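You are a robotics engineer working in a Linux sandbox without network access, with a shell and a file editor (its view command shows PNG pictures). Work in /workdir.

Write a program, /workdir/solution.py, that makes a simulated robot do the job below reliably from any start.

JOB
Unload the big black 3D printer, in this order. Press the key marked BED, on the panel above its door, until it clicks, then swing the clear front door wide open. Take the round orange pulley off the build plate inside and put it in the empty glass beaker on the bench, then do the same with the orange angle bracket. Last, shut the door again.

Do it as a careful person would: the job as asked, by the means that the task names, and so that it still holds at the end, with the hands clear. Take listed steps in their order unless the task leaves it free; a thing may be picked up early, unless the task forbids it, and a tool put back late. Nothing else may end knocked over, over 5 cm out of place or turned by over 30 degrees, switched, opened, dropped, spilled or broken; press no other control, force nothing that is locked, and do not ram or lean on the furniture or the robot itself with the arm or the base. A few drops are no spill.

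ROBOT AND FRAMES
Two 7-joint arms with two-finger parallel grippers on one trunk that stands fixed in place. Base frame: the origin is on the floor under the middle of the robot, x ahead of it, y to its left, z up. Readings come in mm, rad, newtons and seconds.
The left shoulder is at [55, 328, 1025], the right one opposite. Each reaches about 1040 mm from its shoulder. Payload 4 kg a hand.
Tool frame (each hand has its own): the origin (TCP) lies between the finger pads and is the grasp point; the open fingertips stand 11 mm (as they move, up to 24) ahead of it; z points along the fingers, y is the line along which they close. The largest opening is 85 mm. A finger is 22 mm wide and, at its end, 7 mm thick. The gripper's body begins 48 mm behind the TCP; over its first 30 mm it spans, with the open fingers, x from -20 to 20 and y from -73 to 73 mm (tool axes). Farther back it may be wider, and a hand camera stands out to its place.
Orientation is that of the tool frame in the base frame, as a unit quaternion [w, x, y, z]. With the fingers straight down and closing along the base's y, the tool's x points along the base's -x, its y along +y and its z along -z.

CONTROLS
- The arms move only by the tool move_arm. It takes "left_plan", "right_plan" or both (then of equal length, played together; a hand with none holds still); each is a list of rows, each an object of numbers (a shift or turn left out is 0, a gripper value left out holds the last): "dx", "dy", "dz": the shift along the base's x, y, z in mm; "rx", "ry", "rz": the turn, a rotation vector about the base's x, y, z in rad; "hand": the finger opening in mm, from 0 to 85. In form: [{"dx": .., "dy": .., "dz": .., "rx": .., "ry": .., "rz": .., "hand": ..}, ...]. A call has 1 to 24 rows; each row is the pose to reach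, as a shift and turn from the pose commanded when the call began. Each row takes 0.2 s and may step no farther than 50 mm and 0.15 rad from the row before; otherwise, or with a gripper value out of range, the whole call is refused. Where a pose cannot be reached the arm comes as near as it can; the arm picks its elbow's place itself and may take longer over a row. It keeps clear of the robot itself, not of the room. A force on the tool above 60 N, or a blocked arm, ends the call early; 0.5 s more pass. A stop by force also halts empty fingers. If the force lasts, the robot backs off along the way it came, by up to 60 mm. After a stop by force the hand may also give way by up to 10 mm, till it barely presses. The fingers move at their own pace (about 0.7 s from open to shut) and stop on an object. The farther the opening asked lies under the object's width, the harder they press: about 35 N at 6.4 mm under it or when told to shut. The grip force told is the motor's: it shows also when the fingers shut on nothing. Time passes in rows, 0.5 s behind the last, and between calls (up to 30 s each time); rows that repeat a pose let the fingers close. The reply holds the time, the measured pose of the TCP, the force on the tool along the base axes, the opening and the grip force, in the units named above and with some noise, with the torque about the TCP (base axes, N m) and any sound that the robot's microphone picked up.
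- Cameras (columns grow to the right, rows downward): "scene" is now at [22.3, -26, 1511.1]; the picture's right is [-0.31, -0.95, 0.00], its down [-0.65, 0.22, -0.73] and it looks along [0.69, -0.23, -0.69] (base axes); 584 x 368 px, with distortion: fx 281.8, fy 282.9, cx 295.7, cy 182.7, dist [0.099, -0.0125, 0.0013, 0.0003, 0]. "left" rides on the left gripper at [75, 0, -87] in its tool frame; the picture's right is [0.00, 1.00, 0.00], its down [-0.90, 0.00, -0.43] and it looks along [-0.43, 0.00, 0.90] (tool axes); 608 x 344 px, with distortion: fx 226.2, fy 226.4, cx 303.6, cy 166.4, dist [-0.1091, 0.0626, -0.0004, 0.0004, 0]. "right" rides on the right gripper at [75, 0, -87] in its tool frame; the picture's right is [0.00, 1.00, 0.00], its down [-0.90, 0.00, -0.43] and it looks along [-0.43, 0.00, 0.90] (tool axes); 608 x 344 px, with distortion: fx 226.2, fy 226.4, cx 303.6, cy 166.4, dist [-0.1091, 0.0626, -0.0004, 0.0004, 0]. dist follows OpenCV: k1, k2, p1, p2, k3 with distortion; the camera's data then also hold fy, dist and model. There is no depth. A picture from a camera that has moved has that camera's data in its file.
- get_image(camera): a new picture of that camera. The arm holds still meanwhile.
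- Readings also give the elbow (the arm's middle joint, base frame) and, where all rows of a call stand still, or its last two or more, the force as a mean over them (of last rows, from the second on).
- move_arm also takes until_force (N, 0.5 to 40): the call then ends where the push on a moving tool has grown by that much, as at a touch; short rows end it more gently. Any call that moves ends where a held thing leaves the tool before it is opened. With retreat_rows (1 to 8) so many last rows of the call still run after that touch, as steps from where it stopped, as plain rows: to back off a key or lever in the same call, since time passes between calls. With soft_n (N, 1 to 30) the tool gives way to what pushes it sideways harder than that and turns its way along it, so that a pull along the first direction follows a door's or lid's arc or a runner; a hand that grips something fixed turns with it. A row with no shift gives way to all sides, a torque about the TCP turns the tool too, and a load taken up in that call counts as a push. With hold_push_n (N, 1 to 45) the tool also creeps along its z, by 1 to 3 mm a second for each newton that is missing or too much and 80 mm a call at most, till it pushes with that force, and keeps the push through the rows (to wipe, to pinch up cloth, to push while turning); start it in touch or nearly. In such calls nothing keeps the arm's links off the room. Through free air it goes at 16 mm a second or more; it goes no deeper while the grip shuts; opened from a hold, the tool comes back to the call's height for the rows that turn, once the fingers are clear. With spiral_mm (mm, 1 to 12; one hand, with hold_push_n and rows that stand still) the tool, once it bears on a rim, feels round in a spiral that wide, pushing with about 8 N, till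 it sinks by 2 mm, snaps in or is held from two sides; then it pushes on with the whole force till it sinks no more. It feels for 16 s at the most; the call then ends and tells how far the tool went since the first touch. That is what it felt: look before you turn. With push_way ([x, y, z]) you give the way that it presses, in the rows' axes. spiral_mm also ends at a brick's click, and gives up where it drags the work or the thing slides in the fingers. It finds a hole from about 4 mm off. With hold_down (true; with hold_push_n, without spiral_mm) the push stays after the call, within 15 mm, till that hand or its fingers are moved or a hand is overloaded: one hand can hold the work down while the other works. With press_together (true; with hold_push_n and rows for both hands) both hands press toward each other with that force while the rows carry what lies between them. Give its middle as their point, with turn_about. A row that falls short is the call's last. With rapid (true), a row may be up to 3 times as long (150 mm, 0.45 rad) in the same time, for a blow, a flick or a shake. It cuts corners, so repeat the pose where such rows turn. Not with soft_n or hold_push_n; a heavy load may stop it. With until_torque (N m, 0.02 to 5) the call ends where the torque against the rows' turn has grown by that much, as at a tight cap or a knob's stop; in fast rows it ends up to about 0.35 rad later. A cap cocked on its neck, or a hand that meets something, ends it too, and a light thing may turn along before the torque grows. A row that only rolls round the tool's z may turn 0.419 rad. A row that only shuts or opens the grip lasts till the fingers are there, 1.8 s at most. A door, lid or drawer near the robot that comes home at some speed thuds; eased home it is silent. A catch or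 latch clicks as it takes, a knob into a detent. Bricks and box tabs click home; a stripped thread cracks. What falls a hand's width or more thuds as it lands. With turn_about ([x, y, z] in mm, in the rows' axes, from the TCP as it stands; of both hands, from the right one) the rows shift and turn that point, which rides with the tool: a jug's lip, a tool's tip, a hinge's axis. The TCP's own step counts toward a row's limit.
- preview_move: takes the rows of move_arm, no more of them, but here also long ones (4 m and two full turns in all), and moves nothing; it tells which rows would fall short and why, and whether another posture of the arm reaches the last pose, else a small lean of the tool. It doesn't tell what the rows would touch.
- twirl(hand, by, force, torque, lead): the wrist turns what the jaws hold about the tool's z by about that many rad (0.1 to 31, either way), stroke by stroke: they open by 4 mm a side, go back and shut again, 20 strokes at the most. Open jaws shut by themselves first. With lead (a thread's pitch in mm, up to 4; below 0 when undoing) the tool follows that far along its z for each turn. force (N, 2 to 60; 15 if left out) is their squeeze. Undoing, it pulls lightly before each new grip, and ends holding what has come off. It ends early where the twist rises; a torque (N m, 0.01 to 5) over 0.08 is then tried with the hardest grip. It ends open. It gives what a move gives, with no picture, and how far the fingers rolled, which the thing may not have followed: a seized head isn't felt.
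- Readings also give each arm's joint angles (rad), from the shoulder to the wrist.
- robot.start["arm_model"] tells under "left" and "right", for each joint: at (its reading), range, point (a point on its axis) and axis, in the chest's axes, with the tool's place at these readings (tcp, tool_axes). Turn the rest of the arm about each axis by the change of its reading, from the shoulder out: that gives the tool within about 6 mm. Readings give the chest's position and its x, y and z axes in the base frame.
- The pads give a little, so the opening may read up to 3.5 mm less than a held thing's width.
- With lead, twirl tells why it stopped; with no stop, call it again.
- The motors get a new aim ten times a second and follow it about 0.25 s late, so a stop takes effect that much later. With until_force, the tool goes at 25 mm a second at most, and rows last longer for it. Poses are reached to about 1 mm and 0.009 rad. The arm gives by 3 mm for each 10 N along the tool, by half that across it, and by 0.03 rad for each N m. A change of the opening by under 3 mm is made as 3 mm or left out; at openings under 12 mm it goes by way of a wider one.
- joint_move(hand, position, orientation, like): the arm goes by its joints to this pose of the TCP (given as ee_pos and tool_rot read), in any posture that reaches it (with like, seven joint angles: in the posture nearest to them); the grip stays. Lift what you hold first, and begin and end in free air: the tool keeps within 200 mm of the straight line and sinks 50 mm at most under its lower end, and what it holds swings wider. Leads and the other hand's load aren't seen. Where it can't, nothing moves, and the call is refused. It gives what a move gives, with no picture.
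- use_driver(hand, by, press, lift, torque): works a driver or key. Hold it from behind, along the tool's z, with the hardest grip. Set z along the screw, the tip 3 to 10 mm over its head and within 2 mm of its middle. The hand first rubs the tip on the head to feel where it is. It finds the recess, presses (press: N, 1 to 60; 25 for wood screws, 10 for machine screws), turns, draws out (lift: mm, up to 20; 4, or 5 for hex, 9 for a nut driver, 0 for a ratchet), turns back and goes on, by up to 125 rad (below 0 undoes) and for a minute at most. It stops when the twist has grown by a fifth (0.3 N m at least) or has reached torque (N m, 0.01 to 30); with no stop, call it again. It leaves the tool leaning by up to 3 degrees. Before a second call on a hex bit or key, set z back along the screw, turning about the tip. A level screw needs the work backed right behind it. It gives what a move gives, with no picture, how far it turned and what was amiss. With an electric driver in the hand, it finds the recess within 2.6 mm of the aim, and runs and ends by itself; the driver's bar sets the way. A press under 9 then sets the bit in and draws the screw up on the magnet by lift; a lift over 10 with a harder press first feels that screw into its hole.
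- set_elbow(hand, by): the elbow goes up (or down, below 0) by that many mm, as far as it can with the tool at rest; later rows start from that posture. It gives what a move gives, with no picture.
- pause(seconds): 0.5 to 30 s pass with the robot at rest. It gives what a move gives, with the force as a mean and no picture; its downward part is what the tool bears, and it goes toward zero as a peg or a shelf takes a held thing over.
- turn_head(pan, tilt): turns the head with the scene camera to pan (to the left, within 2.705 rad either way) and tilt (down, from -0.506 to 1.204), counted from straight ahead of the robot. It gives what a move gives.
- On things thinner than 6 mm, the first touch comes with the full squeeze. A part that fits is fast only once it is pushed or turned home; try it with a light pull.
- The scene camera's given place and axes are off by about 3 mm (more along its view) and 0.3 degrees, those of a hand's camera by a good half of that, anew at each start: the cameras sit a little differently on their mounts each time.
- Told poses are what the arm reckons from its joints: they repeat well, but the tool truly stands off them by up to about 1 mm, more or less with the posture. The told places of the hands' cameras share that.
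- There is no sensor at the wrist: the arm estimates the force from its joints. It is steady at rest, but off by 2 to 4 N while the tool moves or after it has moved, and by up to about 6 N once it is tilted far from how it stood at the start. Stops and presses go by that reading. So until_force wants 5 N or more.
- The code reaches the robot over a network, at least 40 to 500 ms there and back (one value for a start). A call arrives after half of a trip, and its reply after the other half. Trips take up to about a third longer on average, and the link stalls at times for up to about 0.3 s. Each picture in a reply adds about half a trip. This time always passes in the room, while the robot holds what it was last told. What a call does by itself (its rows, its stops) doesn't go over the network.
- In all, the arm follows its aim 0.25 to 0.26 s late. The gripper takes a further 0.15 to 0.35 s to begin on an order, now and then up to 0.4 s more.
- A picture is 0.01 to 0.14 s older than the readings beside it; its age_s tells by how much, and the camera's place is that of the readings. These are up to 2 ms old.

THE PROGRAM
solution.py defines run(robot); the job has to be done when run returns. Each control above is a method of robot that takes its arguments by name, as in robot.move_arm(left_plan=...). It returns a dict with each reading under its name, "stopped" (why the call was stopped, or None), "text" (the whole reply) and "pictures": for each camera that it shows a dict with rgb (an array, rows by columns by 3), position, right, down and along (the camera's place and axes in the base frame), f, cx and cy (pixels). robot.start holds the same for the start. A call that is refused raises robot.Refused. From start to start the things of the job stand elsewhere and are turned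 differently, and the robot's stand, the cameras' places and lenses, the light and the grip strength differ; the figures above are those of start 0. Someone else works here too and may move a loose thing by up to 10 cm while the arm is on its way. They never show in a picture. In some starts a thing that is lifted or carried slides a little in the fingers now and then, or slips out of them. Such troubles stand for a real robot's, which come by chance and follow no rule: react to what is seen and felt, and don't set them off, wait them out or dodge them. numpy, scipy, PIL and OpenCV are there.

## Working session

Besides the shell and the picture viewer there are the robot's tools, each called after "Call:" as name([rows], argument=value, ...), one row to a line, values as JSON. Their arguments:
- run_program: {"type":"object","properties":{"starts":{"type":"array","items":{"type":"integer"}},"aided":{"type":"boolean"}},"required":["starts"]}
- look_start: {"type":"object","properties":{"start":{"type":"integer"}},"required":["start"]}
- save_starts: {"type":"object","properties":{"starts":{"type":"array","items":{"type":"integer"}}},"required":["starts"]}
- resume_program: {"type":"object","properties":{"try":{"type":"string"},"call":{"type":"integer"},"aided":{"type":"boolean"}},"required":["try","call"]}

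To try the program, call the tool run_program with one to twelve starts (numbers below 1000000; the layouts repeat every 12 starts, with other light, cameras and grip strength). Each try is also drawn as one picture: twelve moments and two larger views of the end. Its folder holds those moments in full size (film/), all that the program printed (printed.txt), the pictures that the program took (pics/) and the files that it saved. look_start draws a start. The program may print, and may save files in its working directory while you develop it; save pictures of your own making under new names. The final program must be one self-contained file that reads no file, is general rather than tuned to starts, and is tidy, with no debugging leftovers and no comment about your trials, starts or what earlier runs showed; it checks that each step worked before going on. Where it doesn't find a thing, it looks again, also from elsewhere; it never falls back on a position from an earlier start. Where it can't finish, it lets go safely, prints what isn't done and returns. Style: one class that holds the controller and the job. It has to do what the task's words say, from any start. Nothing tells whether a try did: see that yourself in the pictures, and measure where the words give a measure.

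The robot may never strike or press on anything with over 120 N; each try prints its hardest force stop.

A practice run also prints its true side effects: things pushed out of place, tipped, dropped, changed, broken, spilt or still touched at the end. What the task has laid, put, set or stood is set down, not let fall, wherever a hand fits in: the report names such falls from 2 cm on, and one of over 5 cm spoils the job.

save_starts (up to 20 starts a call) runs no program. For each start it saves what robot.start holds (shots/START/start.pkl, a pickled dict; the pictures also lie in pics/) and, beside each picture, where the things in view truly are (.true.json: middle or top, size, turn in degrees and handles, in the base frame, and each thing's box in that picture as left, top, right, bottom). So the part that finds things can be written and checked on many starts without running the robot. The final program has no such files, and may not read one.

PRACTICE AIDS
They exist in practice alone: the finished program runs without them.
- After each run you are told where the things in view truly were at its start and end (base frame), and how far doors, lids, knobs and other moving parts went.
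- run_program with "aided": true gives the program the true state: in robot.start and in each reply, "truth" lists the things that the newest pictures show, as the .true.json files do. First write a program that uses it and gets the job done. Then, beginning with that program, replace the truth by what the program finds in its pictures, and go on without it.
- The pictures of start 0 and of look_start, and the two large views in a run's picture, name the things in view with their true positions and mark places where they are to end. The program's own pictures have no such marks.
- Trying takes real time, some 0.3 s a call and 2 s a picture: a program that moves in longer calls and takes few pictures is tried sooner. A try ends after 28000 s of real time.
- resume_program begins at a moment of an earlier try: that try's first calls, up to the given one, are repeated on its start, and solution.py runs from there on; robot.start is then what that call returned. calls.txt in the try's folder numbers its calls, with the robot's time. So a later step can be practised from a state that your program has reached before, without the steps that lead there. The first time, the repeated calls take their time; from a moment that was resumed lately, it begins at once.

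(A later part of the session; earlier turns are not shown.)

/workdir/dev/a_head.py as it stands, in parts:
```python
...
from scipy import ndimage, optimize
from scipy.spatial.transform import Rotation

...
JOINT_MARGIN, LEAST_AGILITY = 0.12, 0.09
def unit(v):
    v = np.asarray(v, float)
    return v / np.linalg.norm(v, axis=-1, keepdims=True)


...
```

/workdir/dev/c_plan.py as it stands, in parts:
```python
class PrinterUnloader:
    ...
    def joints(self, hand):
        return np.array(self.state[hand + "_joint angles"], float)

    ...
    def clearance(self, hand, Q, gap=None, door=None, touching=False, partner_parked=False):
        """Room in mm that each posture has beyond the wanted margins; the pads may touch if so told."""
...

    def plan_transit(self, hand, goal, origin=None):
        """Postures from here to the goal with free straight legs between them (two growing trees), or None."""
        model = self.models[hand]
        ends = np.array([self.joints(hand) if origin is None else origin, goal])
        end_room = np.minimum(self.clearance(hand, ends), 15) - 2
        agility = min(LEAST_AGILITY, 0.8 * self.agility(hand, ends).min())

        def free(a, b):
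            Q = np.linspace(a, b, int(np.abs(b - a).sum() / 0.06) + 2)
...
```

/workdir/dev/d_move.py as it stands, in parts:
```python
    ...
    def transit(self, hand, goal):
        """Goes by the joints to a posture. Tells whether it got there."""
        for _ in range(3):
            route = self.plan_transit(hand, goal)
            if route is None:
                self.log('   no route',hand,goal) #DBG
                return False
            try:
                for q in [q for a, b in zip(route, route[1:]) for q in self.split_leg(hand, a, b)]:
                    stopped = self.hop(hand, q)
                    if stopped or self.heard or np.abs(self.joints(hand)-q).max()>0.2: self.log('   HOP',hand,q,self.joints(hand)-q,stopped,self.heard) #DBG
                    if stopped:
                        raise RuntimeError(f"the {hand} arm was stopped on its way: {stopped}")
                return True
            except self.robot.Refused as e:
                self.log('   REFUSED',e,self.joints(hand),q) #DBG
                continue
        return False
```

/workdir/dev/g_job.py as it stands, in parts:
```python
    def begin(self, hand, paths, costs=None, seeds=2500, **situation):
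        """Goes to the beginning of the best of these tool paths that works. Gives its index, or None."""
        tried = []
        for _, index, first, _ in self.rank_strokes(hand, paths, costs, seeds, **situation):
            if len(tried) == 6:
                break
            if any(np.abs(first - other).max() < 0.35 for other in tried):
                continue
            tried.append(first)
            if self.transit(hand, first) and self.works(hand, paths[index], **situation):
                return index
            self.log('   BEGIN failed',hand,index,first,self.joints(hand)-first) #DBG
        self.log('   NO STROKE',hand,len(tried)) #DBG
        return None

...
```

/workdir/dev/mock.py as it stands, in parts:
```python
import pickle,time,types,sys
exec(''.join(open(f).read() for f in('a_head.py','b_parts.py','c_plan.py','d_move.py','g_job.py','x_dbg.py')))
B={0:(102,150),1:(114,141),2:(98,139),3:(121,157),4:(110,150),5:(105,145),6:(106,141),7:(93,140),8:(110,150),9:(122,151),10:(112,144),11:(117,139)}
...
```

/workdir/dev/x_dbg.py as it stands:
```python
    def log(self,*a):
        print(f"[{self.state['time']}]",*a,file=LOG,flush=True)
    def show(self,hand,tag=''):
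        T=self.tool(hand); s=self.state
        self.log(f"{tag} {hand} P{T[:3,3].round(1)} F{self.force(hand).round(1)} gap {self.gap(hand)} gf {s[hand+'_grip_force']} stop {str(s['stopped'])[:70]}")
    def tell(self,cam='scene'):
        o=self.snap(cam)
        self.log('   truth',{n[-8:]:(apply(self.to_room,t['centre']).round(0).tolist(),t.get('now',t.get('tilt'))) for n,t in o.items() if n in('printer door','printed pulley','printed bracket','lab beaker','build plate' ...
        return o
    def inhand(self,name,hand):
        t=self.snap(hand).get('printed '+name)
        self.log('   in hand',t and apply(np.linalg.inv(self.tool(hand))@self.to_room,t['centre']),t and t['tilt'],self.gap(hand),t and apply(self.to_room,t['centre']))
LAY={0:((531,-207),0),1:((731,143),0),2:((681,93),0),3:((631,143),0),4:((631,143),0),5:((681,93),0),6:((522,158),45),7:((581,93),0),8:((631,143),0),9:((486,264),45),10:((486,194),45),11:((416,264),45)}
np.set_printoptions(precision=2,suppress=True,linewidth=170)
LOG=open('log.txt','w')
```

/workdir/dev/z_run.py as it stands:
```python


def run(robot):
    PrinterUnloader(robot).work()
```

```bash
cd /workdir/dev; sed -i 's/def begin(self, hand, paths, costs=None, seeds=2500, \*\*situation)/def begin(self, hand, paths, costs=None, seeds=2500, origin=None, **situation)/; s/in self.rank_strokes(hand, paths, costs, seeds, \*\*situation)/in self.rank_strokes(hand, paths, costs, seeds, origin, **situation)/' g_job.py
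cat > mk2.sh <<'E'
(python mock.py 0 11 9 10 > /tmp/a.txt 2>&1 & python mock.py 1 7 6 2 3 > /tmp/b.txt 2>&1; wait); cat /tmp/a.txt /tmp/b.txt | grep -v "carrier\|^\[(" | sed 's/np.float64//g; s/  */ /g' | cut -c1-120 | tr '\n' '|' | sed 's/== /\n/g' | head -c 5000
E
bash mk2.sh
```

```text
layout 0| door right handle 8 0.0 25| door right edge 33 25.0 70| door right edge 24 70.0 110.0| place (0, 50, 0, 7, 9.0)| place (-20, 20, 75, 40, 10.0)| door right edge 32 110.0 25| door right handle 8 25.0 0.0|101 hops 26 s|
layout 11| door right handle 8 0.0 25| door left edge 20 25.0 110.0| place (0, 70, 15, 9, 8.8)| no route left [-1.88 -0.58 -2.6 1.62 0.75 1.15 -1.94]| BEGIN failed left 5 [-1.88 -0.58 -2.6 1.62 0.75 1.15 -1.94] [ 0.53 0.87 1.17 0.53 0.01 -0.3 0.89]| no route left [ 0.56 0.62 -0.63 1.61 1.2 1.64 -2.29]| BEGIN failed left 5 [ 0.56 0.62 -0.63 1.61 1.2 1.64 -2.29] [-1.91 -0.32 -0.79 0.53 -0.44 -0.79 1.25]| no route left [ 0.8 0.54 -0.24 1.62 1.05 1.46 -2.2 ]| BEGIN failed left 5 [ 0.8 0.54 -0.24 1.62 1.05 1.46 -2.2 ] [-2.15 -0.25 -1.19 0.52 -0.29 -0.61 1.16]| no route left [ 1.06 0.53 0.16 1.63 0.91 1.31 -2.1 ]| BEGIN failed left 5 [ 1.06 0.53 0.16 1.63 0.91 1.31 -2.1 ] [-2.41 -0.23 -1.59 0.51 -0.15 -0.46 1.06]| no route left [ 1.33 0.57 0.58 1.64 0.73 1.17 -1.96]| BEGIN failed left 5 [ 1.33 0.57 0.58 1.64 0.73 1.17 -1.96] [-2.68 -0.27 -2.01 0.5 0.03 -0.32 0.91]| no route left [ 0.65 0.58 -0.48 1.62 -2. -1.57 0.88]| BEGIN failed left 5 [ 0.65 0.58 -0.48 1.62 -2. -1.57 0.88] [-2. -0.29 -0.94 0.53 2.76 2.42 -1.93]| NO STROKE left 6| no route left [-2.6 0.04 -0.96 1.54 0.29 1.56 -1.5 ]| BEGIN failed left 11 [-2.6 0.04 -0.96 1.54 0.29 1.56 -1.5 ] [ 1.25 0.26 -0.46 0.6 0.47 -0.71 0.46]| no route left [-2.27 -0.07 -0.16 1.63 0.21 1.45 -1.04]| BEGIN failed left 19 [-2.27 -0.07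 -0.16 1.63 0.21 1.45 -1.04] [ 0.92 0.37 -1.27 0.52 0.55 -0.6 -0. ]| no route left [-2.1 -0.16 -0.49 1.68 -0.09 1.34 0.05]| BEGIN failed left 2 [-2.1 -0.16 -0.49 1.68 -0.09 1.34 0.05] [ 0.75 0.46 -0.94 0.46 0.85 -0.49 -1.09]| no route left [-1.69 -0. -0.03 1.56 0.26 1.56 -1.48]| BEGIN failed left 11 [-1.69 -0. -0.03 1.56 0.26 1.56 -1.48] [ 0.34 0.3 -1.4 0.58 0.5 -0.71 0.43]| no route left [-2.69 -0.07 -0.53 1.62 0.18 1.44 -1. ]| BEGIN failed left 19 [-2.69 -0.07 -0.53 1.62 0.18 1.44 -1. ] [ 1.34 0.37 -0.89 0.53 0.58 -0.59 -0.05]| no route left [-1.32 0.07 -0.06 1.48 0.25 1.66 -1.86]| BEGIN failed left 3 [-1.32 0.07 -0.06 1.48 0.25 1.66 -1.86] [-0.02 0.22 -1.37 0.66 0.5 -0.81 0.82]| NO STROKE left 6|TROUBLE the left arm finds no way back|46 hops 41 s|
layout 9| door right handle 7 0.0 55| door left handle 9 55.0 110.0| place (10, 60, -15, 7, 8.8)| place (10, 50, 45, 46, 3.9)| door left edge 21 110.0 40| door right handle 7 40.0 0.0|131 hops 36 s|
layout 10| door right handle 8 0.0 70| door right edge 33 70.0 110.0| no route left [-1.63 -0.83 -1.06 2.12 -0.7 1.09 0. ]| BEGIN failed left 19 [-1.63 -0.83 -1.06 2.12 -0.7 1.09 0. ] [-0.44 0. -1.39 -0.7 1.18 -0.19 -1.67]| no route left [-1.89 -0.53 -1.62 2.12 -0.43 0.57 -0.6 ]| BEGIN failed left 2790 [-1.89 -0.53 -1.62 2.12 -0.43 0.57 -0.6 ] [-0.07 0. 0.11 -0.33 -0.07 0.67 0.36]| place (0, 60, 0, 8, 8.9)| place (-20, 30, 75, 46, 8.3)| door left edge 20 110.0 55| door right handle 8 55.0 0.0|137 hops 38 s|
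layout 1| door left handle 6 0.0 110.0| place (0, 50, 0, 7, 9.0)| place (-30, 30, 75, 46, 7.6)| door left handle 5 110.0 0.0|82 hops 32 s|
layout 7| door left handle 4 0.0 25| door right edge 16 25.0 70| door left edge 32 70.0 110.0| place (-10, 40, 0, 3, 9.9)| place (-40, 20, 60, 40, 9.6)| door left edge 32 110.0 70| door right edge 16 70.0 25| door left handle 4 25.0 0.0|121 hops 40 s|
layout 6| door right handle 8 0.0 70| door right edge 25 70.0 110.0| place (-20, 40, -15, 2, 8.9)| place (-40, 30, 60, 46, 7.0)| door right edge 24 110.0 70| door right handle 8 70.0 0.0|88 hops 29 s|
layout 2| door left handle 4 0.0 40| door right edge 24 40.0 70| door left edge 22 70.0 110.0| place (-30, 30, 0, 4, 9.6)| place (-20, 30, 75, 46, 7.6)| door left handle 8 110.0 70| door right edge 24 70.0 40| door left handle 4 40.0 0.0|125 hops 36 s|
layout 3| door left handle 8 0.0 70| door left edge 23 70.0 110.0| place (-10, 30, 0, 1, 10.5)| no route left [ 0.8 0.8 -0.34 1.98 -1.12 -1.33 0.48]| BEGIN failed left 3 [ 0.8 0.8 -0.34 1.98 -1.12 -1.33 0.48] [-1.09 -0.15 -0. -0.04 1.25 0.9 -0.33]| place (-20, 20, 75, 43, 9.3)| door left edge 32 110.0 70| door left handle 8 70.0 0.0|98 hops 32 s|
```

```bash
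cd /workdir/dev; python - <<'E'
s=open('c_plan.py').read()
a=s.index("    def plan_transit(")
s=s[:a]+'''    def plan_transit(self, hand, goal):
        """Postures from here to the goal with free straight legs between them, or None."""
        ends = np.array([self.joints(hand), goal])
        end_room = np.minimum(self.clearance(hand, ends), 15) - 2
        agility = min(LEAST_AGILITY, 0.8 * self.agility(hand, ends).min())
        for extra in (20, 6):
            def allowed(Q):
                away = np.abs(Q[:, None] - ends).max(2)
                need = np.minimum((end_room + 60 * np.maximum(away - 0.08, 0)).min(1), extra)
                return (self.clearance(hand, Q) >= need) & (self.agility(hand, Q) >= agility)

            def free(a, b):
                Q = np.linspace(a, b, int(np.linalg.norm(b - a) / 0.03) + 5)
                return allowed(Q[2::5]).all() and allowed(Q).all()

            if free(*ends):
                return list(ends)
            route = self.grow_trees(self.models[hand], ends, allowed, free)
            if route is not None:
                return self.shorten(route, free)
        return None

    def grow_trees(self, model, ends, allowed, free):
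        """Grows a tree of postures from each end till they meet; gives the way through them, or None."""
        nodes, parents = [ends[:1], ends[1:]], [[None], [None]]

        def branch(side, node):
            return [] if node is None else branch(side, parents[side][node]) + [nodes[side][node]]

        for n in range(120):
            side = n % 2
            mine, theirs = nodes[side], nodes[1 - side]
            centres = np.vstack([self.rng.choice(mine, 10), self.rng.choice(theirs, 6)])
            targets = np.clip(centres + self.rng.normal(0, 0.3 + n / 150, centres.shape),
                              model["low"] + 0.15, model["high"] - 0.15)
            near = cdist(targets, mine).argmin(1)
            step = unit(targets - mine[near]) * np.minimum(np.linalg.norm(targets - mine[near], axis=1), 0.5)[:, None] / 16
            Q = mine[near, None] + step[:, None] * np.arange(1, 17)[:, None]
            steps = np.cumprod(allowed(Q.reshape(-1, 7)).reshape(-1, 16), 1).sum(1)
            grown = np.flatnonzero(steps > 2)
            if not len(grown):
                continue
            new = Q[grown, steps[grown] - 2]
            nodes[side] = np.vstack([mine, new])
            parents[side] += near[grown].tolist()
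            apart = cdist(new, theirs)
            for k in np.argsort(apart.min(1))[:4]:
                if free(new[k], theirs[apart[k].argmin()]):
                    route = branch(side, len(mine) + k) + branch(1 - side, apart[k].argmin())[::-1]
                    return route[::-1] if side else route
        return None

    def shorten(self, route, free):
        for _ in range(80):
            a, b = np.sort(self.rng.uniform(0, len(route) - 1, 2))
            i, j = int(a), int(b)
            p, q = route[i] + (a - i) * (route[i + 1] - route[i]), route[j] + (b - j) * (route[j + 1] - route[j])
            if j > i and free(p, q):
                route = route[:i + 1] + [p, q] + route[j + 1:]
        kept = [0]
        while kept[-1] < len(route) - 1:
            kept.append(next(j for j in range(len(route) - 1, kept[-1], -1)
                             if j == kept[-1] + 1 or free(route[kept[-1]], route[j])))
        return [route[k] for k in kept]

'''
open('c_plan.py','w').write(s)
s=open('a_head.py').read().replace("from scipy.spatial.transform","from scipy.spatial.distance import cdist\nfrom scipy.spatial.transform")
open('a_head.py','w').write(s)
s=open('g_job.py').read().replace("self.log('   BEGIN failed',hand,index,first,self.joints(hand)-first)","self.log('   BEGIN failed',hand,index,np.abs(self.joints(hand)-first).max())")
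open('g_job.py','w').write(s)
s=open('d_move.py').read().replace("self.log('   no route',hand,goal)","self.log('   no route')")
open('d_move.py','w').write(s)
E
bash mk2.sh
```

```text
layout 0| door right handle 8 0.0 25| door right edge 33 25.0 70| door right edge 32 70.0 110.0| place (0, 50, 0, 7, 9.0)| place (-20, 30, 75, 46, 8.3)| door right edge 32 110.0 25| door right handle 8 25.0 0.0|85 hops 24 s|
layout 11| door left handle 3 0.0 25| door left edge 21 25.0 110.0| place (-20, 70, 15, 9, 8.8)| place (-170, 50, 45, 46, 4.3)| door left edge 21 110.0 40| door right handle 8 40.0 0.0|140 hops 33 s|
layout 9| door right handle 7 0.0 55| door right edge 33 55.0 110.0| place (10, 60, -15, 5, 8.9)| place (10, 50, 60, 46, 4.5)| door right edge 32 110.0 55| door left handle 6 55.0 25| door right handle 7 25.0 0.0|106 hops 32 s|
layout 10| door right handle 8 0.0 70| door right edge 33 70.0 110.0| place (0, 60, -15, 7, 8.8)| place (-20, 20, 75, 43, 9.3)| door right edge 33 110.0 55| door right handle 8 55.0 0.0|124 hops 33 s|
layout 1| door left handle 6 0.0 110.0| place (-10, 30, -15, -1, 9.3)| place (-20, 20, 60, 37, 10.6)| door left handle 4 110.0 0.0|64 hops 28 s|
layout 7| door left handle 4 0.0 25| door right edge 16 25.0 70| door left edge 32 70.0 110.0| place (-10, 40, 0, 3, 9.9)| place (-40, 20, 75, 43, 9.3)| door left handle 8 110.0 70| door right edge 24 70.0 40| door left handle 5 40.0 0.0|128 hops 36 s|
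layout 6| door right handle 8 0.0 70| door right edge 24 70.0 110.0| place (0, 50, 0, 7, 9.0)| place (-20, 20, 75, 43, 9.3)| door right edge 33 110.0 70| door right handle 8 70.0 0.0|99 hops 29 s|
layout 2| door left handle 2 0.0 25| door right edge 13 25.0 70| door left edge 22 70.0 110.0| place (-10, 50, 0, 7, 9.0)| place (-30, 20, 75, 43, 9.3)| door left handle 4 110.0 0.0|102 hops 32 s|
layout 3| door left handle 8 0.0 70| door left edge 25 70.0 110.0| place (-10, 30, 0, 2, 10.2)| place (-10, 30, 75, 46, 7.6)| door left edge 32 110.0 70| door left handle 8 70.0 0.0|86 hops 28 s|
```

```bash
cd /workdir; ls; ls dev; wc -l dev/*.py; cat dev/mk.sh; cat dev/a_head.py dev/b_parts.py
```

```text
dev
pics
runs
shots
solution.py
start0
truth_tab.py
a_head.py
am.py
b_parts.py
c_plan.py
d_move.py
e1.py
e2.py
e3.py
e4.py
e5.py
e6.py
f1.py
f2.py
f3.py
g_job.py
kin0.py
kin_look.py
lib0.py
log.txt
mk.sh
mk2.sh
mock.py
mont.py
off.py
t1.py
t2.py
t3.py
t4.py
t5.py
t6.py
v_aided.py
vis0.py
x_dbg.py
y1.py
y_door.py
z_run.py
  135 dev/a_head.py
    1 dev/am.py
   18 dev/b_parts.py
  243 dev/c_plan.py
   76 dev/d_move.py
   14 dev/e1.py
   27 dev/e2.py
   31 dev/e3.py
   21 dev/e4.py
   32 dev/e5.py
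   19 dev/e6.py
   19 dev/f1.py
   18 dev/f2.py
    9 dev/f3.py
  309 dev/g_job.py
   31 dev/kin0.py
   21 dev/kin_look.py
   57 dev/lib0.py
   37 dev/mock.py
   11 dev/mont.py
    5 dev/off.py
    5 dev/t1.py
   16 dev/t2.py
    5 dev/t3.py
   12 dev/t4.py
   14 dev/t5.py
   24 dev/t6.py
   18 dev/v_aided.py
   36 dev/vis0.py
   15 dev/x_dbg.py
    6 dev/y1.py
   24 dev/y_door.py
    4 dev/z_run.py
 1313 total
#!/bin/bash
cd /workdir/dev; cat a_head.py b_parts.py c_plan.py d_move.py g_job.py v_aided.py x_dbg.py z_run.py > ../solution.py
import itertools

import cv2
import numpy as np
from scipy import ndimage, optimize
from scipy.spatial.distance import cdist
from scipy.spatial.transform import Rotation

HANDS = ("left", "right")
OTHER = {"left": "right", "right": "left"}

# The printer's frame: origin on the floor under the door's hinge, x into the printer, y to the left.
BENCH_Z, PLATE_Z = 810.0, 914.0
DOOR_WIDTH, DOOR_TOP, DOOR_MID_X = 376.0, 1163.0, 4.0
HANDLE = np.array([-7.0, -361.0, 1055.0])
KEY_Y = (-114.0, -137.0, -160.0, -198.0, -222.0)
KEY_X, KEY_Z, KEY_RADIUS = -5.0, 1213.0, 9.0

# Keep-out boxes as x, y and z ranges.
ROOM_BOXES = [
    [(12, 900), (-520, 2500), (0, 810)],       # bench
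    [(0, 545), (0, 42), (810, 1310)],          # printer: left wall
    [(0, 545), (-418, -376), (810, 1310)],     # right wall
    [(-5, 545), (-376, 0), (1163, 1312)],      # panel and roof
    [(0, 545), (-376, 0), (810, 865)],         # floor
    [(78, 330), (-300, -76), (865, 914)],      # bed
    [(330, 545), (-376, 0), (865, 1163)],      # back
    [(110, 400), (-462, 86), (1240, 1275)],    # carrying handles
    [(10, 900), (-2500, -520), (0, 1270)],     # shelf to the right
    [(90, 900), (-2500, -540), (1270, 1700)],  # what stands on it
    [(-540, 60), (-1550, -880), (0, 720)],     # tool chest
    [(-320, -40), (-1250, -900), (0, 1220)],   # model on it
    [(92, 172), (228, 338), (1015, 1160)],     # display hand
    [(100, 165), (257, 322), (810, 1015)],     # its arm
    [(-10, 900), (360, 2500), (810, 880)],     # flat things on the bench
    [(140, 900), (560, 2500), (810, 1080)],    # cartons
    [(400, 900), (300, 2500), (810, 1400)],    # display stand
    [(640, 900), (-2500, 2500), (0, 2500)],    # window
]
BESIDE_PRINTER_BOX = [[(12, 400), (42, 360), (810, 908)]]
DOOR_BOXES = [[(1, 7), (-DOOR_WIDTH, 0), (862, DOOR_TOP)], [(-16, 2), (-365, -357), (1010, 1100)]]
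CROSSBAR_BOX = [[(-90, 165), (-470, 470), (0, 742)]]

# The robot as balls. Trunk: base frame. Arm: from joint, to joint, share of the way. Hand: tool frame.
TRUNK_BALLS = np.array([(-60, 0, z, 35) for z in range(780, 1460, 55)] + [(-20, 0, 1510, 90)]
                       + [(60, y, z, 52) for y in (-330, 330) for z in (780, 850, 920)], float)
ARM_BALLS = [(1, 3, 0.0, 66), (1, 3, 0.18, 54), (1, 3, 0.34, 50), (1, 3, 0.5, 50), (1, 3, 0.66, 50),
             (1, 3, 0.82, 54), (1, 3, 1.0, 64), (3, 5, 0.22, 54), (3, 5, 0.42, 46), (3, 5, 0.62, 42),
             (3, 5, 0.8, 46), (3, 5, 1.0, 54)]
HAND_BALLS = [(0, 0, -260, 48), (0, 0, -215, 43), (0, 0, -172, 43), (0, 0, -126, 42),
              (52, -25, -158, 26), (52, 25, -158, 26), (80, 0, -98, 26), (-42, 0, -100, 26),
              (0, -20, -72, 26), (0, 20, -72, 26)]
CAMERA_ON_TOOL, CLEAR_SIGHT = np.array([75.0, 0.0, -87.0]), np.array([-0.18, 0.0, 0.984])
ARM_MARGIN, HAND_MARGIN, FINGER_MARGIN, SELF_MARGIN = 18.0, 9.0, 2.0, 22.0
JOINT_MARGIN, LEAST_AGILITY = 0.12, 0.09


def unit(v):
    v = np.asarray(v, float)
    return v / np.linalg.norm(v, axis=-1, keepdims=True)


def shift(x=0.0, y=0.0, z=0.0):
    T = np.eye(4)
    T[:3, 3] = x, y, z
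    return T


def turn(axis, degrees):
    T = np.eye(4)
    T[:3, :3] = Rotation.from_euler(axis, degrees, degrees=True).as_matrix()
    return T


def apply(T, points):
    return np.asarray(points, float) @ T[:3, :3].T + T[:3, 3]


def aim(point, yaw, pitch, roll=0.0):
    """Tool pose at a point, fingers along yaw and pitched down; at roll 0 the camera is on top."""
    return shift(*point) @ turn("z", yaw) @ turn("y", 90 + pitch) @ turn("z", 180 + roll)


def door_frame(angle):
    return turn("z", -angle)


def rotation_between(A, B):
    """Rotation vectors that turn the poses A into the poses B."""
    return Rotation.from_matrix(B[..., :3, :3] @ np.swapaxes(A[..., :3, :3], -1, -2)).as_rotvec()


def blend(A, B, share):
    T = np.eye(4)
    T[:3, :3] = Rotation.from_rotvec(share * rotation_between(A, B)).as_matrix() @ A[:3, :3]
    T[:3, 3] = A[:3, 3] + share * (B[:3, 3] - A[:3, 3])
    return T


def line(A, B, steps):
    return [blend(A, B, (i + 1) / steps) for i in range(steps)]


def tip_reach(gap):
    """How far the fingertips stand ahead of the TCP at this opening."""
    return float(np.interp(gap, [0, 20, 44, 65, 85], [24, 24, 22, 18, 11]))


def finger_balls(gap):
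    """Balls round the fingers' links and round their pads, in the tool frame."""
    tip, half = tip_reach(gap), gap / 2
    knuckle = np.interp(gap, [0, 44, 85], [52, 60, 64])
    links = [(0, s * y, z, r) for s in (-1, 1) for y, z, r in
             ((half + 7, tip - 46, 14), (half + 22, tip - 53, 14),
              ((half + 22 + knuckle) / 2, tip - 72, 15), (knuckle, tip - 92, 15))]
    pads = [(x, s * (half + 4), tip - back, 6) for s in (-1, 1) for x in (-6, 6) for back in (5, 21)]
    return links, pads


def box_distance(points, boxes):
    """Distance from each point to the nearest box, below 0 inside."""
    boxes = np.asarray(boxes, np.float32)
    middle, half = boxes.mean(2), (boxes[..., 1] - boxes[..., 0]) / 2
    points = points.astype(np.float32)
    dx, dy, dz = (np.abs(points[..., k, None] - middle[:, k]) - half[:, k] for k in range(3))
    outside = np.sqrt(np.maximum(dx, 0) ** 2 + np.maximum(dy, 0) ** 2 + np.maximum(dz, 0) ** 2)
    return (outside + np.minimum(np.maximum(np.maximum(dx, dy), dz), 0)).min(-1)


def ball_distance(points, balls):
    """Distance from each point to the nearest ball."""
    squared = (points ** 2).sum(-1)[..., None] + (balls[:, :3] ** 2).sum(-1) - 2 * points @ balls[:, :3].T
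    return (np.sqrt(np.maximum(squared, 0)) - balls[:, 3]).min(-1)


def box_corners(xs, ys, zs):
    return np.array(list(itertools.product(xs, ys, zs)), float)


# The parts as convex pieces, with the origin in the middle of the face they were printed on.
CIRCLE = np.array([(np.cos(a), np.sin(a), 0) for a in np.linspace(0, 2 * np.pi, 24, endpoint=False)])
SHAPES = {
    "pulley": [np.vstack([22 * CIRCLE, 22 * CIRCLE + (0, 0, 20)])],
    "bracket": [box_corners((-15, 15), (20, 25), (0, 35)), box_corners((-15, 15), (-25, 25), (0, 4)),
                np.array([(x, y, z) for x in (-2, 2) for y, z in ((20, 4), (20, 31), (-16, 4))], float)],
}
BEAKER_INNER, BEAKER_OUTER, BEAKER_RIM_Z = 33.0, 36.0, BENCH_Z + 95
DOOR_OPEN = 110.0


BEAKER_SIGHTS = list(itertools.product(range(-180, 180, 30), (50, 65, 80), (0,)))
```

```bash
cd /workdir; cat dev/c_plan.py dev/d_move.py
```

```text
class PrinterUnloader:
    def __init__(self, robot):
        self.robot = robot
        self.state = dict(robot.start)
        self.rng = np.random.default_rng(0)
        self.models = {hand: self.read_arm_model(hand) for hand in HANDS}
        self.to_base = np.eye(4)
        self.to_room = np.eye(4)
        self.door = 0.0
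        self.beaker = None
        self.load = {hand: None for hand in HANDS}
        self.parked = {hand: False for hand in HANDS}
        self.parking = {hand: self.joints(hand) for hand in HANDS}
        self.heard = ""
        self.aimed = {hand: self.tool(hand) for hand in HANDS}

    # ---------------------------------------------------------------- kinematics

    def read_arm_model(self, hand):
        model = self.state["arm_model"][hand]
        chest = shift(*self.state["chest position"])
        chest[:3, :3] = np.array(self.state["chest axes"]).T
        tool = shift(*model["tcp"])
        tool[:3, :3] = Rotation.from_matrix(np.array(model["tool_axes"]).T).as_matrix()
        axes = unit(np.array(model["axis"]) @ chest[:3, :3].T)
        low, high = np.array(model["range"]).T
        return {"at": np.array(model["at"]), "low": low, "high": high, "tool": chest @ tool, "axes": axes,
                "points": apply(chest, model["point"]), "cross": [np.cross(np.eye(3), a) for a in axes]}

    def set_printer(self, x, y, yaw):
        self.to_base = shift(x, y) @ turn("z", yaw)
        self.to_room = np.linalg.inv(self.to_base)

    def joints(self, hand):
        return np.array(self.state[hand + "_joint angles"], float)

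    def gap(self, hand):
        return float(self.state[hand + "_finger_gap"])

    def tool(self, hand):
        w, x, y, z = self.state[hand + "_tool_rot"]
        T = shift(*self.state[hand + "_ee_pos"])
        T[:3, :3] = Rotation.from_quat([x, y, z, w]).as_matrix()
        return self.to_room @ T

    def chain(self, hand, Q):
        """Joint points, joint axes and tool pose for each posture."""
        model, Q = self.models[hand], np.atleast_2d(Q)
        R = np.tile(self.to_room[:3, :3], (len(Q), 1, 1))
        t = np.tile(self.to_room[:3, 3], (len(Q), 1))
        points, axes = np.empty((2, len(Q), 7, 3))
        for j, K in enumerate(model["cross"]):
            points[:, j], axes[:, j] = R @ model["points"][j] + t, R @ model["axes"][j]
            angle = (Q[:, j] - model["at"][j])[:, None, None]
            R = R @ (np.eye(3) + np.sin(angle) * K + (1 - np.cos(angle)) * (K @ K))
            t = points[:, j] - R @ model["points"][j]
        T = np.tile(np.eye(4), (len(Q), 1, 1))
        T[:, :3, :3], T[:, :3, 3] = R, t
        return points, axes, T @ model["tool"]

    @staticmethod
    def joint_effects(points, axes, T):
        """The tool's shift (in units of 300 mm) and turn for a turn of each joint."""
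        return np.concatenate([np.cross(axes, T[:, None, :3, 3] - points) / 300, axes], 2)

    def agility(self, hand, Q):
        """How far each posture is from a singular one, in which the arm can't hold the tool steady."""
        Jt = self.joint_effects(*self.chain(hand, Q))
        return np.sqrt(np.abs(np.linalg.eigvalsh(np.swapaxes(Jt, 1, 2) @ Jt)[:, 0]))

    def solve(self, hand, goals, Q, rounds):
        """Postures that reach the goals by the least joint motion from Q, and which of them got there."""
        model, Q = self.models[hand], np.array(np.atleast_2d(Q), float)
        goals = np.broadcast_to(goals, (len(Q), 4, 4))
        size, active = np.ones(len(Q)), np.arange(len(Q))
        for _ in range(rounds):
            if not len(active):
                break
            points, axes, T = self.chain(hand, Q[active])
            error = np.hstack([(goals[active, :3, 3] - T[:, :3, 3]) / 300, rotation_between(T, goals[active])])
            size[active] = np.linalg.norm(error, axis=1)
            Jt = self.joint_effects(points, axes, T)
            damping = (1e-5 + 0.05 * size[active] ** 2)[:, None, None] * np.eye(6)
            step = Jt @ np.linalg.solve(np.swapaxes(Jt, 1, 2) @ Jt + damping, error[..., None])
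            Q[active] = np.clip(Q[active] + step[..., 0], model["low"], model["high"])
            active = active[size[active] > 1e-3]
        return Q, size < 3e-3

    def joint_room(self, hand, Q):
        model = self.models[hand]
        return np.minimum(Q - model["low"], model["high"] - Q).min(-1)

    # ---------------------------------------------------------------- clearance

    def hand_balls(self, hand, T, gap, touching=False):
        """Centres (per tool pose), radii and wanted margins of the balls round a hand and its load."""
        fine, pads = finger_balls(gap)
        if not touching:
            fine = fine + pads + ([] if self.load[hand] is None else [self.load[hand]])
        balls = np.array(HAND_BALLS + fine, float)
        centres = balls[:, :3] @ np.swapaxes(T[:, :3, :3], 1, 2) + T[:, None, :3, 3]
        return centres, balls[:, 3], np.repeat([HAND_MARGIN, FINGER_MARGIN], [len(HAND_BALLS), len(fine)])

    def arm_balls(self, hand, Q, gap, touching=False):
        """The same for the whole arm, per posture."""
        points, _, T = self.chain(hand, Q)
        centres, radii, margins = self.hand_balls(hand, T, gap, touching)
        on_arm = np.stack([points[:, a] * (1 - share) + points[:, b] * share for a, b, share, _ in ARM_BALLS], 1)
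        return (np.concatenate([on_arm, centres], 1), np.r_[[ball[3] for ball in ARM_BALLS], radii],
                np.r_[[ARM_MARGIN] * len(ARM_BALLS), margins])

    def room_clearance(self, centres, radii, margins, door, touching):
        distance = np.minimum(box_distance(centres, ROOM_BOXES + ([] if touching else BESIDE_PRINTER_BOX)),
                              box_distance(apply(door_frame(-door), centres), DOOR_BOXES))
        return (distance - radii - margins).min(1)

    def clearance(self, hand, Q, gap=None, door=None, touching=False, partner_parked=False):
        """Room in mm that each posture has beyond the wanted margins; the pads may touch if so told."""
        centres, radii, margins = self.arm_balls(hand, Q, self.gap(hand) if gap is None else gap, touching)
        room = self.room_clearance(centres, radii, margins, self.door if door is None else door, touching)
        other = OTHER[hand]
        other_centres, other_radii, _ = self.arm_balls(
            other, self.parking[other] if partner_parked else self.joints(other), self.gap(other))
        body = np.vstack([np.c_[apply(self.to_room, TRUNK_BALLS[:, :3]), TRUNK_BALLS[:, 3]],
                          np.c_[other_centres[0], other_radii]])
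        free = np.minimum(ball_distance(centres[:, 3:], body),
                          box_distance(apply(self.to_base, centres[:, 3:]), CROSSBAR_BOX)) - radii[3:]
        wrist = len(ARM_BALLS) - 1
        own = np.linalg.norm(centres[:, wrist:, None] - centres[:, None, :5], axis=-1) - radii[wrist:, None] - radii[:5]
        return np.minimum(room, np.minimum(free.min(1), own.min((1, 2))) - SELF_MARGIN)

    # ---------------------------------------------------------------- planning

    def rate_postures(self, hand, Q, **situation):
        """1 where a posture has ample room to the world and to the joints' ends, below 0 where it has too little."""
        return np.minimum.reduce([np.ones(len(Q)), self.clearance(hand, Q, **situation) / 20,
                                  (self.joint_room(hand, Q) - JOINT_MARGIN) / 0.25,
                                  (self.agility(hand, Q) - LEAST_AGILITY) / 0.1])

    def follow(self, hand, paths, Q, doors=None, **situation):
        """Plays tool paths from the postures Q as the arm would: worst rating on the way and last posture."""
        Q, rating = np.array(np.atleast_2d(Q), float), np.ones(len(paths))
        for k in range(paths.shape[1]):
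            alive = np.flatnonzero(rating > -1)
            if not len(alive):
                break
            if doors is not None:
                situation["door"] = doors[k]
            reached, ok = self.solve(hand, paths[alive, k], Q[alive], 5)
            ok &= np.abs(reached - Q[alive]).max(1) < 0.5
            Q[alive] = reached
            rating[alive] = np.where(ok, np.minimum(rating[alive], self.rate_postures(hand, reached, **situation)), -9)
        return rating, Q

    def rank_strokes(self, hand, paths, costs=None, seeds=2000, origin=None, **situation):
        """For alternative tool paths: (cost, index, first posture, last posture) of those that work, best first."""
        paths, model = np.array(paths), self.models[hand]
        origin = self.joints(hand) if origin is None else origin
        fitting, touching = np.arange(len(paths)), situation.get("touching", False)
        for k in (-1, 0):
            if len(fitting):
                balls = self.hand_balls(hand, paths[fitting, k], situation.get("gap", self.gap(hand)), touching)
                fitting = fitting[self.room_clearance(*balls, situation.get("doors", [self.door])[k], touching) >= 0]
        if not len(fitting):
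            return []
        index = np.repeat(fitting, max(12, seeds // len(fitting)))
        Q = self.rng.uniform(model["low"], model["high"], (len(index), 7))
        Q[:, 1] *= 0.6
        Q, ok = self.solve(hand, paths[index, 0], Q, 25)
        ok &= self.joint_room(hand, Q) > JOINT_MARGIN
        index, Q = index[ok], Q[ok]
        rating, last = self.follow(hand, paths[index], Q, **situation)
        travel = np.abs(Q - origin)
        cost = 1 - rating + 0.08 * travel.max(1) + 0.03 * travel.sum(1)
        if costs is not None:
            cost += np.asarray(costs)[index]
        return [(cost[k], index[k], Q[k], last[k]) for k in np.argsort(cost) if rating[k] >= 0]

    def plan_transit(self, hand, goal):
        """Postures from here to the goal with free straight legs between them, or None."""
        ends = np.array([self.joints(hand), goal])
        end_room = np.minimum(self.clearance(hand, ends), 15) - 2
        agility = min(LEAST_AGILITY, 0.8 * self.agility(hand, ends).min())
        for extra in (20, 6):
            def allowed(Q):
                away = np.abs(Q[:, None] - ends).max(2)
                need = np.minimum((end_room + 60 * np.maximum(away - 0.08, 0)).min(1), extra)
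                return (self.clearance(hand, Q) >= need) & (self.agility(hand, Q) >= agility)

            def free(a, b):
                Q = np.linspace(a, b, int(np.linalg.norm(b - a) / 0.03) + 5)
                return allowed(Q[2::5]).all() and allowed(Q).all()

            if free(*ends):
                return list(ends)
            route = self.grow_trees(self.models[hand], ends, allowed, free)
            if route is not None:
                return self.shorten(route, free)
        return None

    def grow_trees(self, model, ends, allowed, free):
        """Grows a tree of postures from each end till they meet; gives the way through them, or None."""
        nodes, parents = [ends[:1], ends[1:]], [[None], [None]]

        def branch(side, node):
            return [] if node is None else branch(side, parents[side][node]) + [nodes[side][node]]

        for n in range(120):
            side = n % 2
            mine, theirs = nodes[side], nodes[1 - side]
            centres = np.vstack([self.rng.choice(mine, 10), self.rng.choice(theirs, 6)])
            targets = np.clip(centres + self.rng.normal(0, 0.3 + n / 150, centres.shape),
                              model["low"] + 0.15, model["high"] - 0.15)
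            near = cdist(targets, mine).argmin(1)
            step = unit(targets - mine[near]) * np.minimum(np.linalg.norm(targets - mine[near], axis=1), 0.5)[:, None] / 16
            Q = mine[near, None] + step[:, None] * np.arange(1, 17)[:, None]
            steps = np.cumprod(allowed(Q.reshape(-1, 7)).reshape(-1, 16), 1).sum(1)
            grown = np.flatnonzero(steps > 2)
            if not len(grown):
                continue
            new = Q[grown, steps[grown] - 2]
            nodes[side] = np.vstack([mine, new])
            parents[side] += near[grown].tolist()
            apart = cdist(new, theirs)
            for k in np.argsort(apart.min(1))[:4]:
                if free(new[k], theirs[apart[k].argmin()]):
                    route = branch(side, len(mine) + k) + branch(1 - side, apart[k].argmin())[::-1]
                    return route[::-1] if side else route
        return None

    def shorten(self, route, free):
        for _ in range(80):
            a, b = np.sort(self.rng.uniform(0, len(route) - 1, 2))
            i, j = int(a), int(b)
            p, q = route[i] + (a - i) * (route[i + 1] - route[i]), route[j] + (b - j) * (route[j + 1] - route[j])
            if j > i and free(p, q):
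                route = route[:i + 1] + [p, q] + route[j + 1:]
        kept = [0]
        while kept[-1] < len(route) - 1:
            kept.append(next(j for j in range(len(route) - 1, kept[-1], -1)
                             if j == kept[-1] + 1 or free(route[kept[-1]], route[j])))
        return [route[k] for k in kept]

    # ---------------------------------------------------------------- motion

    def call(self, control, **arguments):
        reply = getattr(self.robot, control)(**arguments)
        self.state.update(reply)
        self.heard = str(reply.get("heard", ""))
        return reply

    def force(self, hand):
        return self.to_room[:3, :3] @ self.state[hand + "_force"]

    def move(self, hand, poses, gap=None, speed=30.0, turn_speed=0.1, rest=0, **options):
        """Goes through the poses on straight lines, speed in mm a row. Returns why it stopped, or None."""
        way, last = [], self.aimed[hand]
        for goal in poses:
            goal = self.to_base @ goal
            steps = max(np.linalg.norm(goal[:3, 3] - last[:3, 3]) / speed,
                        np.linalg.norm(rotation_between(last, goal)) / turn_speed, 1)
            way += line(last, goal, int(np.ceil(steps - 1e-6)))
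            last = goal
        way += [last] * rest
        for k in range(0, len(way), 24):
            origin, rows = self.aimed[hand], []
            for T in way[k:k + 24]:
                values = np.r_[T[:3, 3] - origin[:3, 3], rotation_between(origin, T)]
                rows.append(dict(zip(("dx", "dy", "dz", "rx", "ry", "rz"), values.tolist())))
                if gap is not None:
                    rows[-1]["hand"] = float(gap)
            reply = self.call("move_arm", **{hand + "_plan": rows}, **options)
            short = next((str(v) for key, v in reply.items() if "out of reach" in key), None)
            if reply["stopped"] or short:
                self.aimed[hand] = self.to_base @ self.tool(hand)
                return reply["stopped"] or short
            self.aimed[hand] = T
        return None

    def grip(self, hand, gap):
        self.move(hand, [], gap=gap, rest=4)
        return self.gap(hand)

    def hop(self, hand, q):
        T = self.to_base @ self.chain(hand, q)[2][0]
        x, y, z, w = Rotation.from_matrix(T[:3, :3]).as_quat().tolist()
        reply = self.call("joint_move", hand=hand, position=T[:3, 3].tolist(), orientation=[w, x, y, z],
                          like=q.tolist())
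        self.aimed[hand] = self.to_base @ self.tool(hand) if reply["stopped"] else T
        return reply["stopped"]

    def split_leg(self, hand, a, b):
        """Postures from a to b, so close together that the tool goes nearly straight from each to the next."""
        T = self.chain(hand, [a, (a + b) / 2, b])[2]
        straight = blend(T[0], T[2], 0.5)
        swerve = np.linalg.norm(rotation_between(T[1], straight))
        if (np.abs(b - a).max() < 1.0 and np.linalg.norm(T[1, :3, 3] - straight[:3, 3]) < 30
                and (self.load[hand] is None or swerve < 0.02)):
            return [b]
        return self.split_leg(hand, a, (a + b) / 2) + self.split_leg(hand, (a + b) / 2, b)

    def transit(self, hand, goal):
        """Goes by the joints to a posture. Tells whether it got there."""
        for _ in range(3):
            route = self.plan_transit(hand, goal)
            if route is None:
                self.log('   no route') #DBG
                return False
            try:
                for q in [q for a, b in zip(route, route[1:]) for q in self.split_leg(hand, a, b)]:
                    stopped = self.hop(hand, q)
                    if stopped or self.heard or np.abs(self.joints(hand)-q).max()>0.2: self.log('   HOP',hand,q,self.joints(hand)-q,stopped,self.heard) #DBG
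                    if stopped:
                        raise RuntimeError(f"the {hand} arm was stopped on its way: {stopped}")
                return True
            except self.robot.Refused as e:
                self.log('   REFUSED',e,self.joints(hand),q) #DBG
                continue
        return False
```

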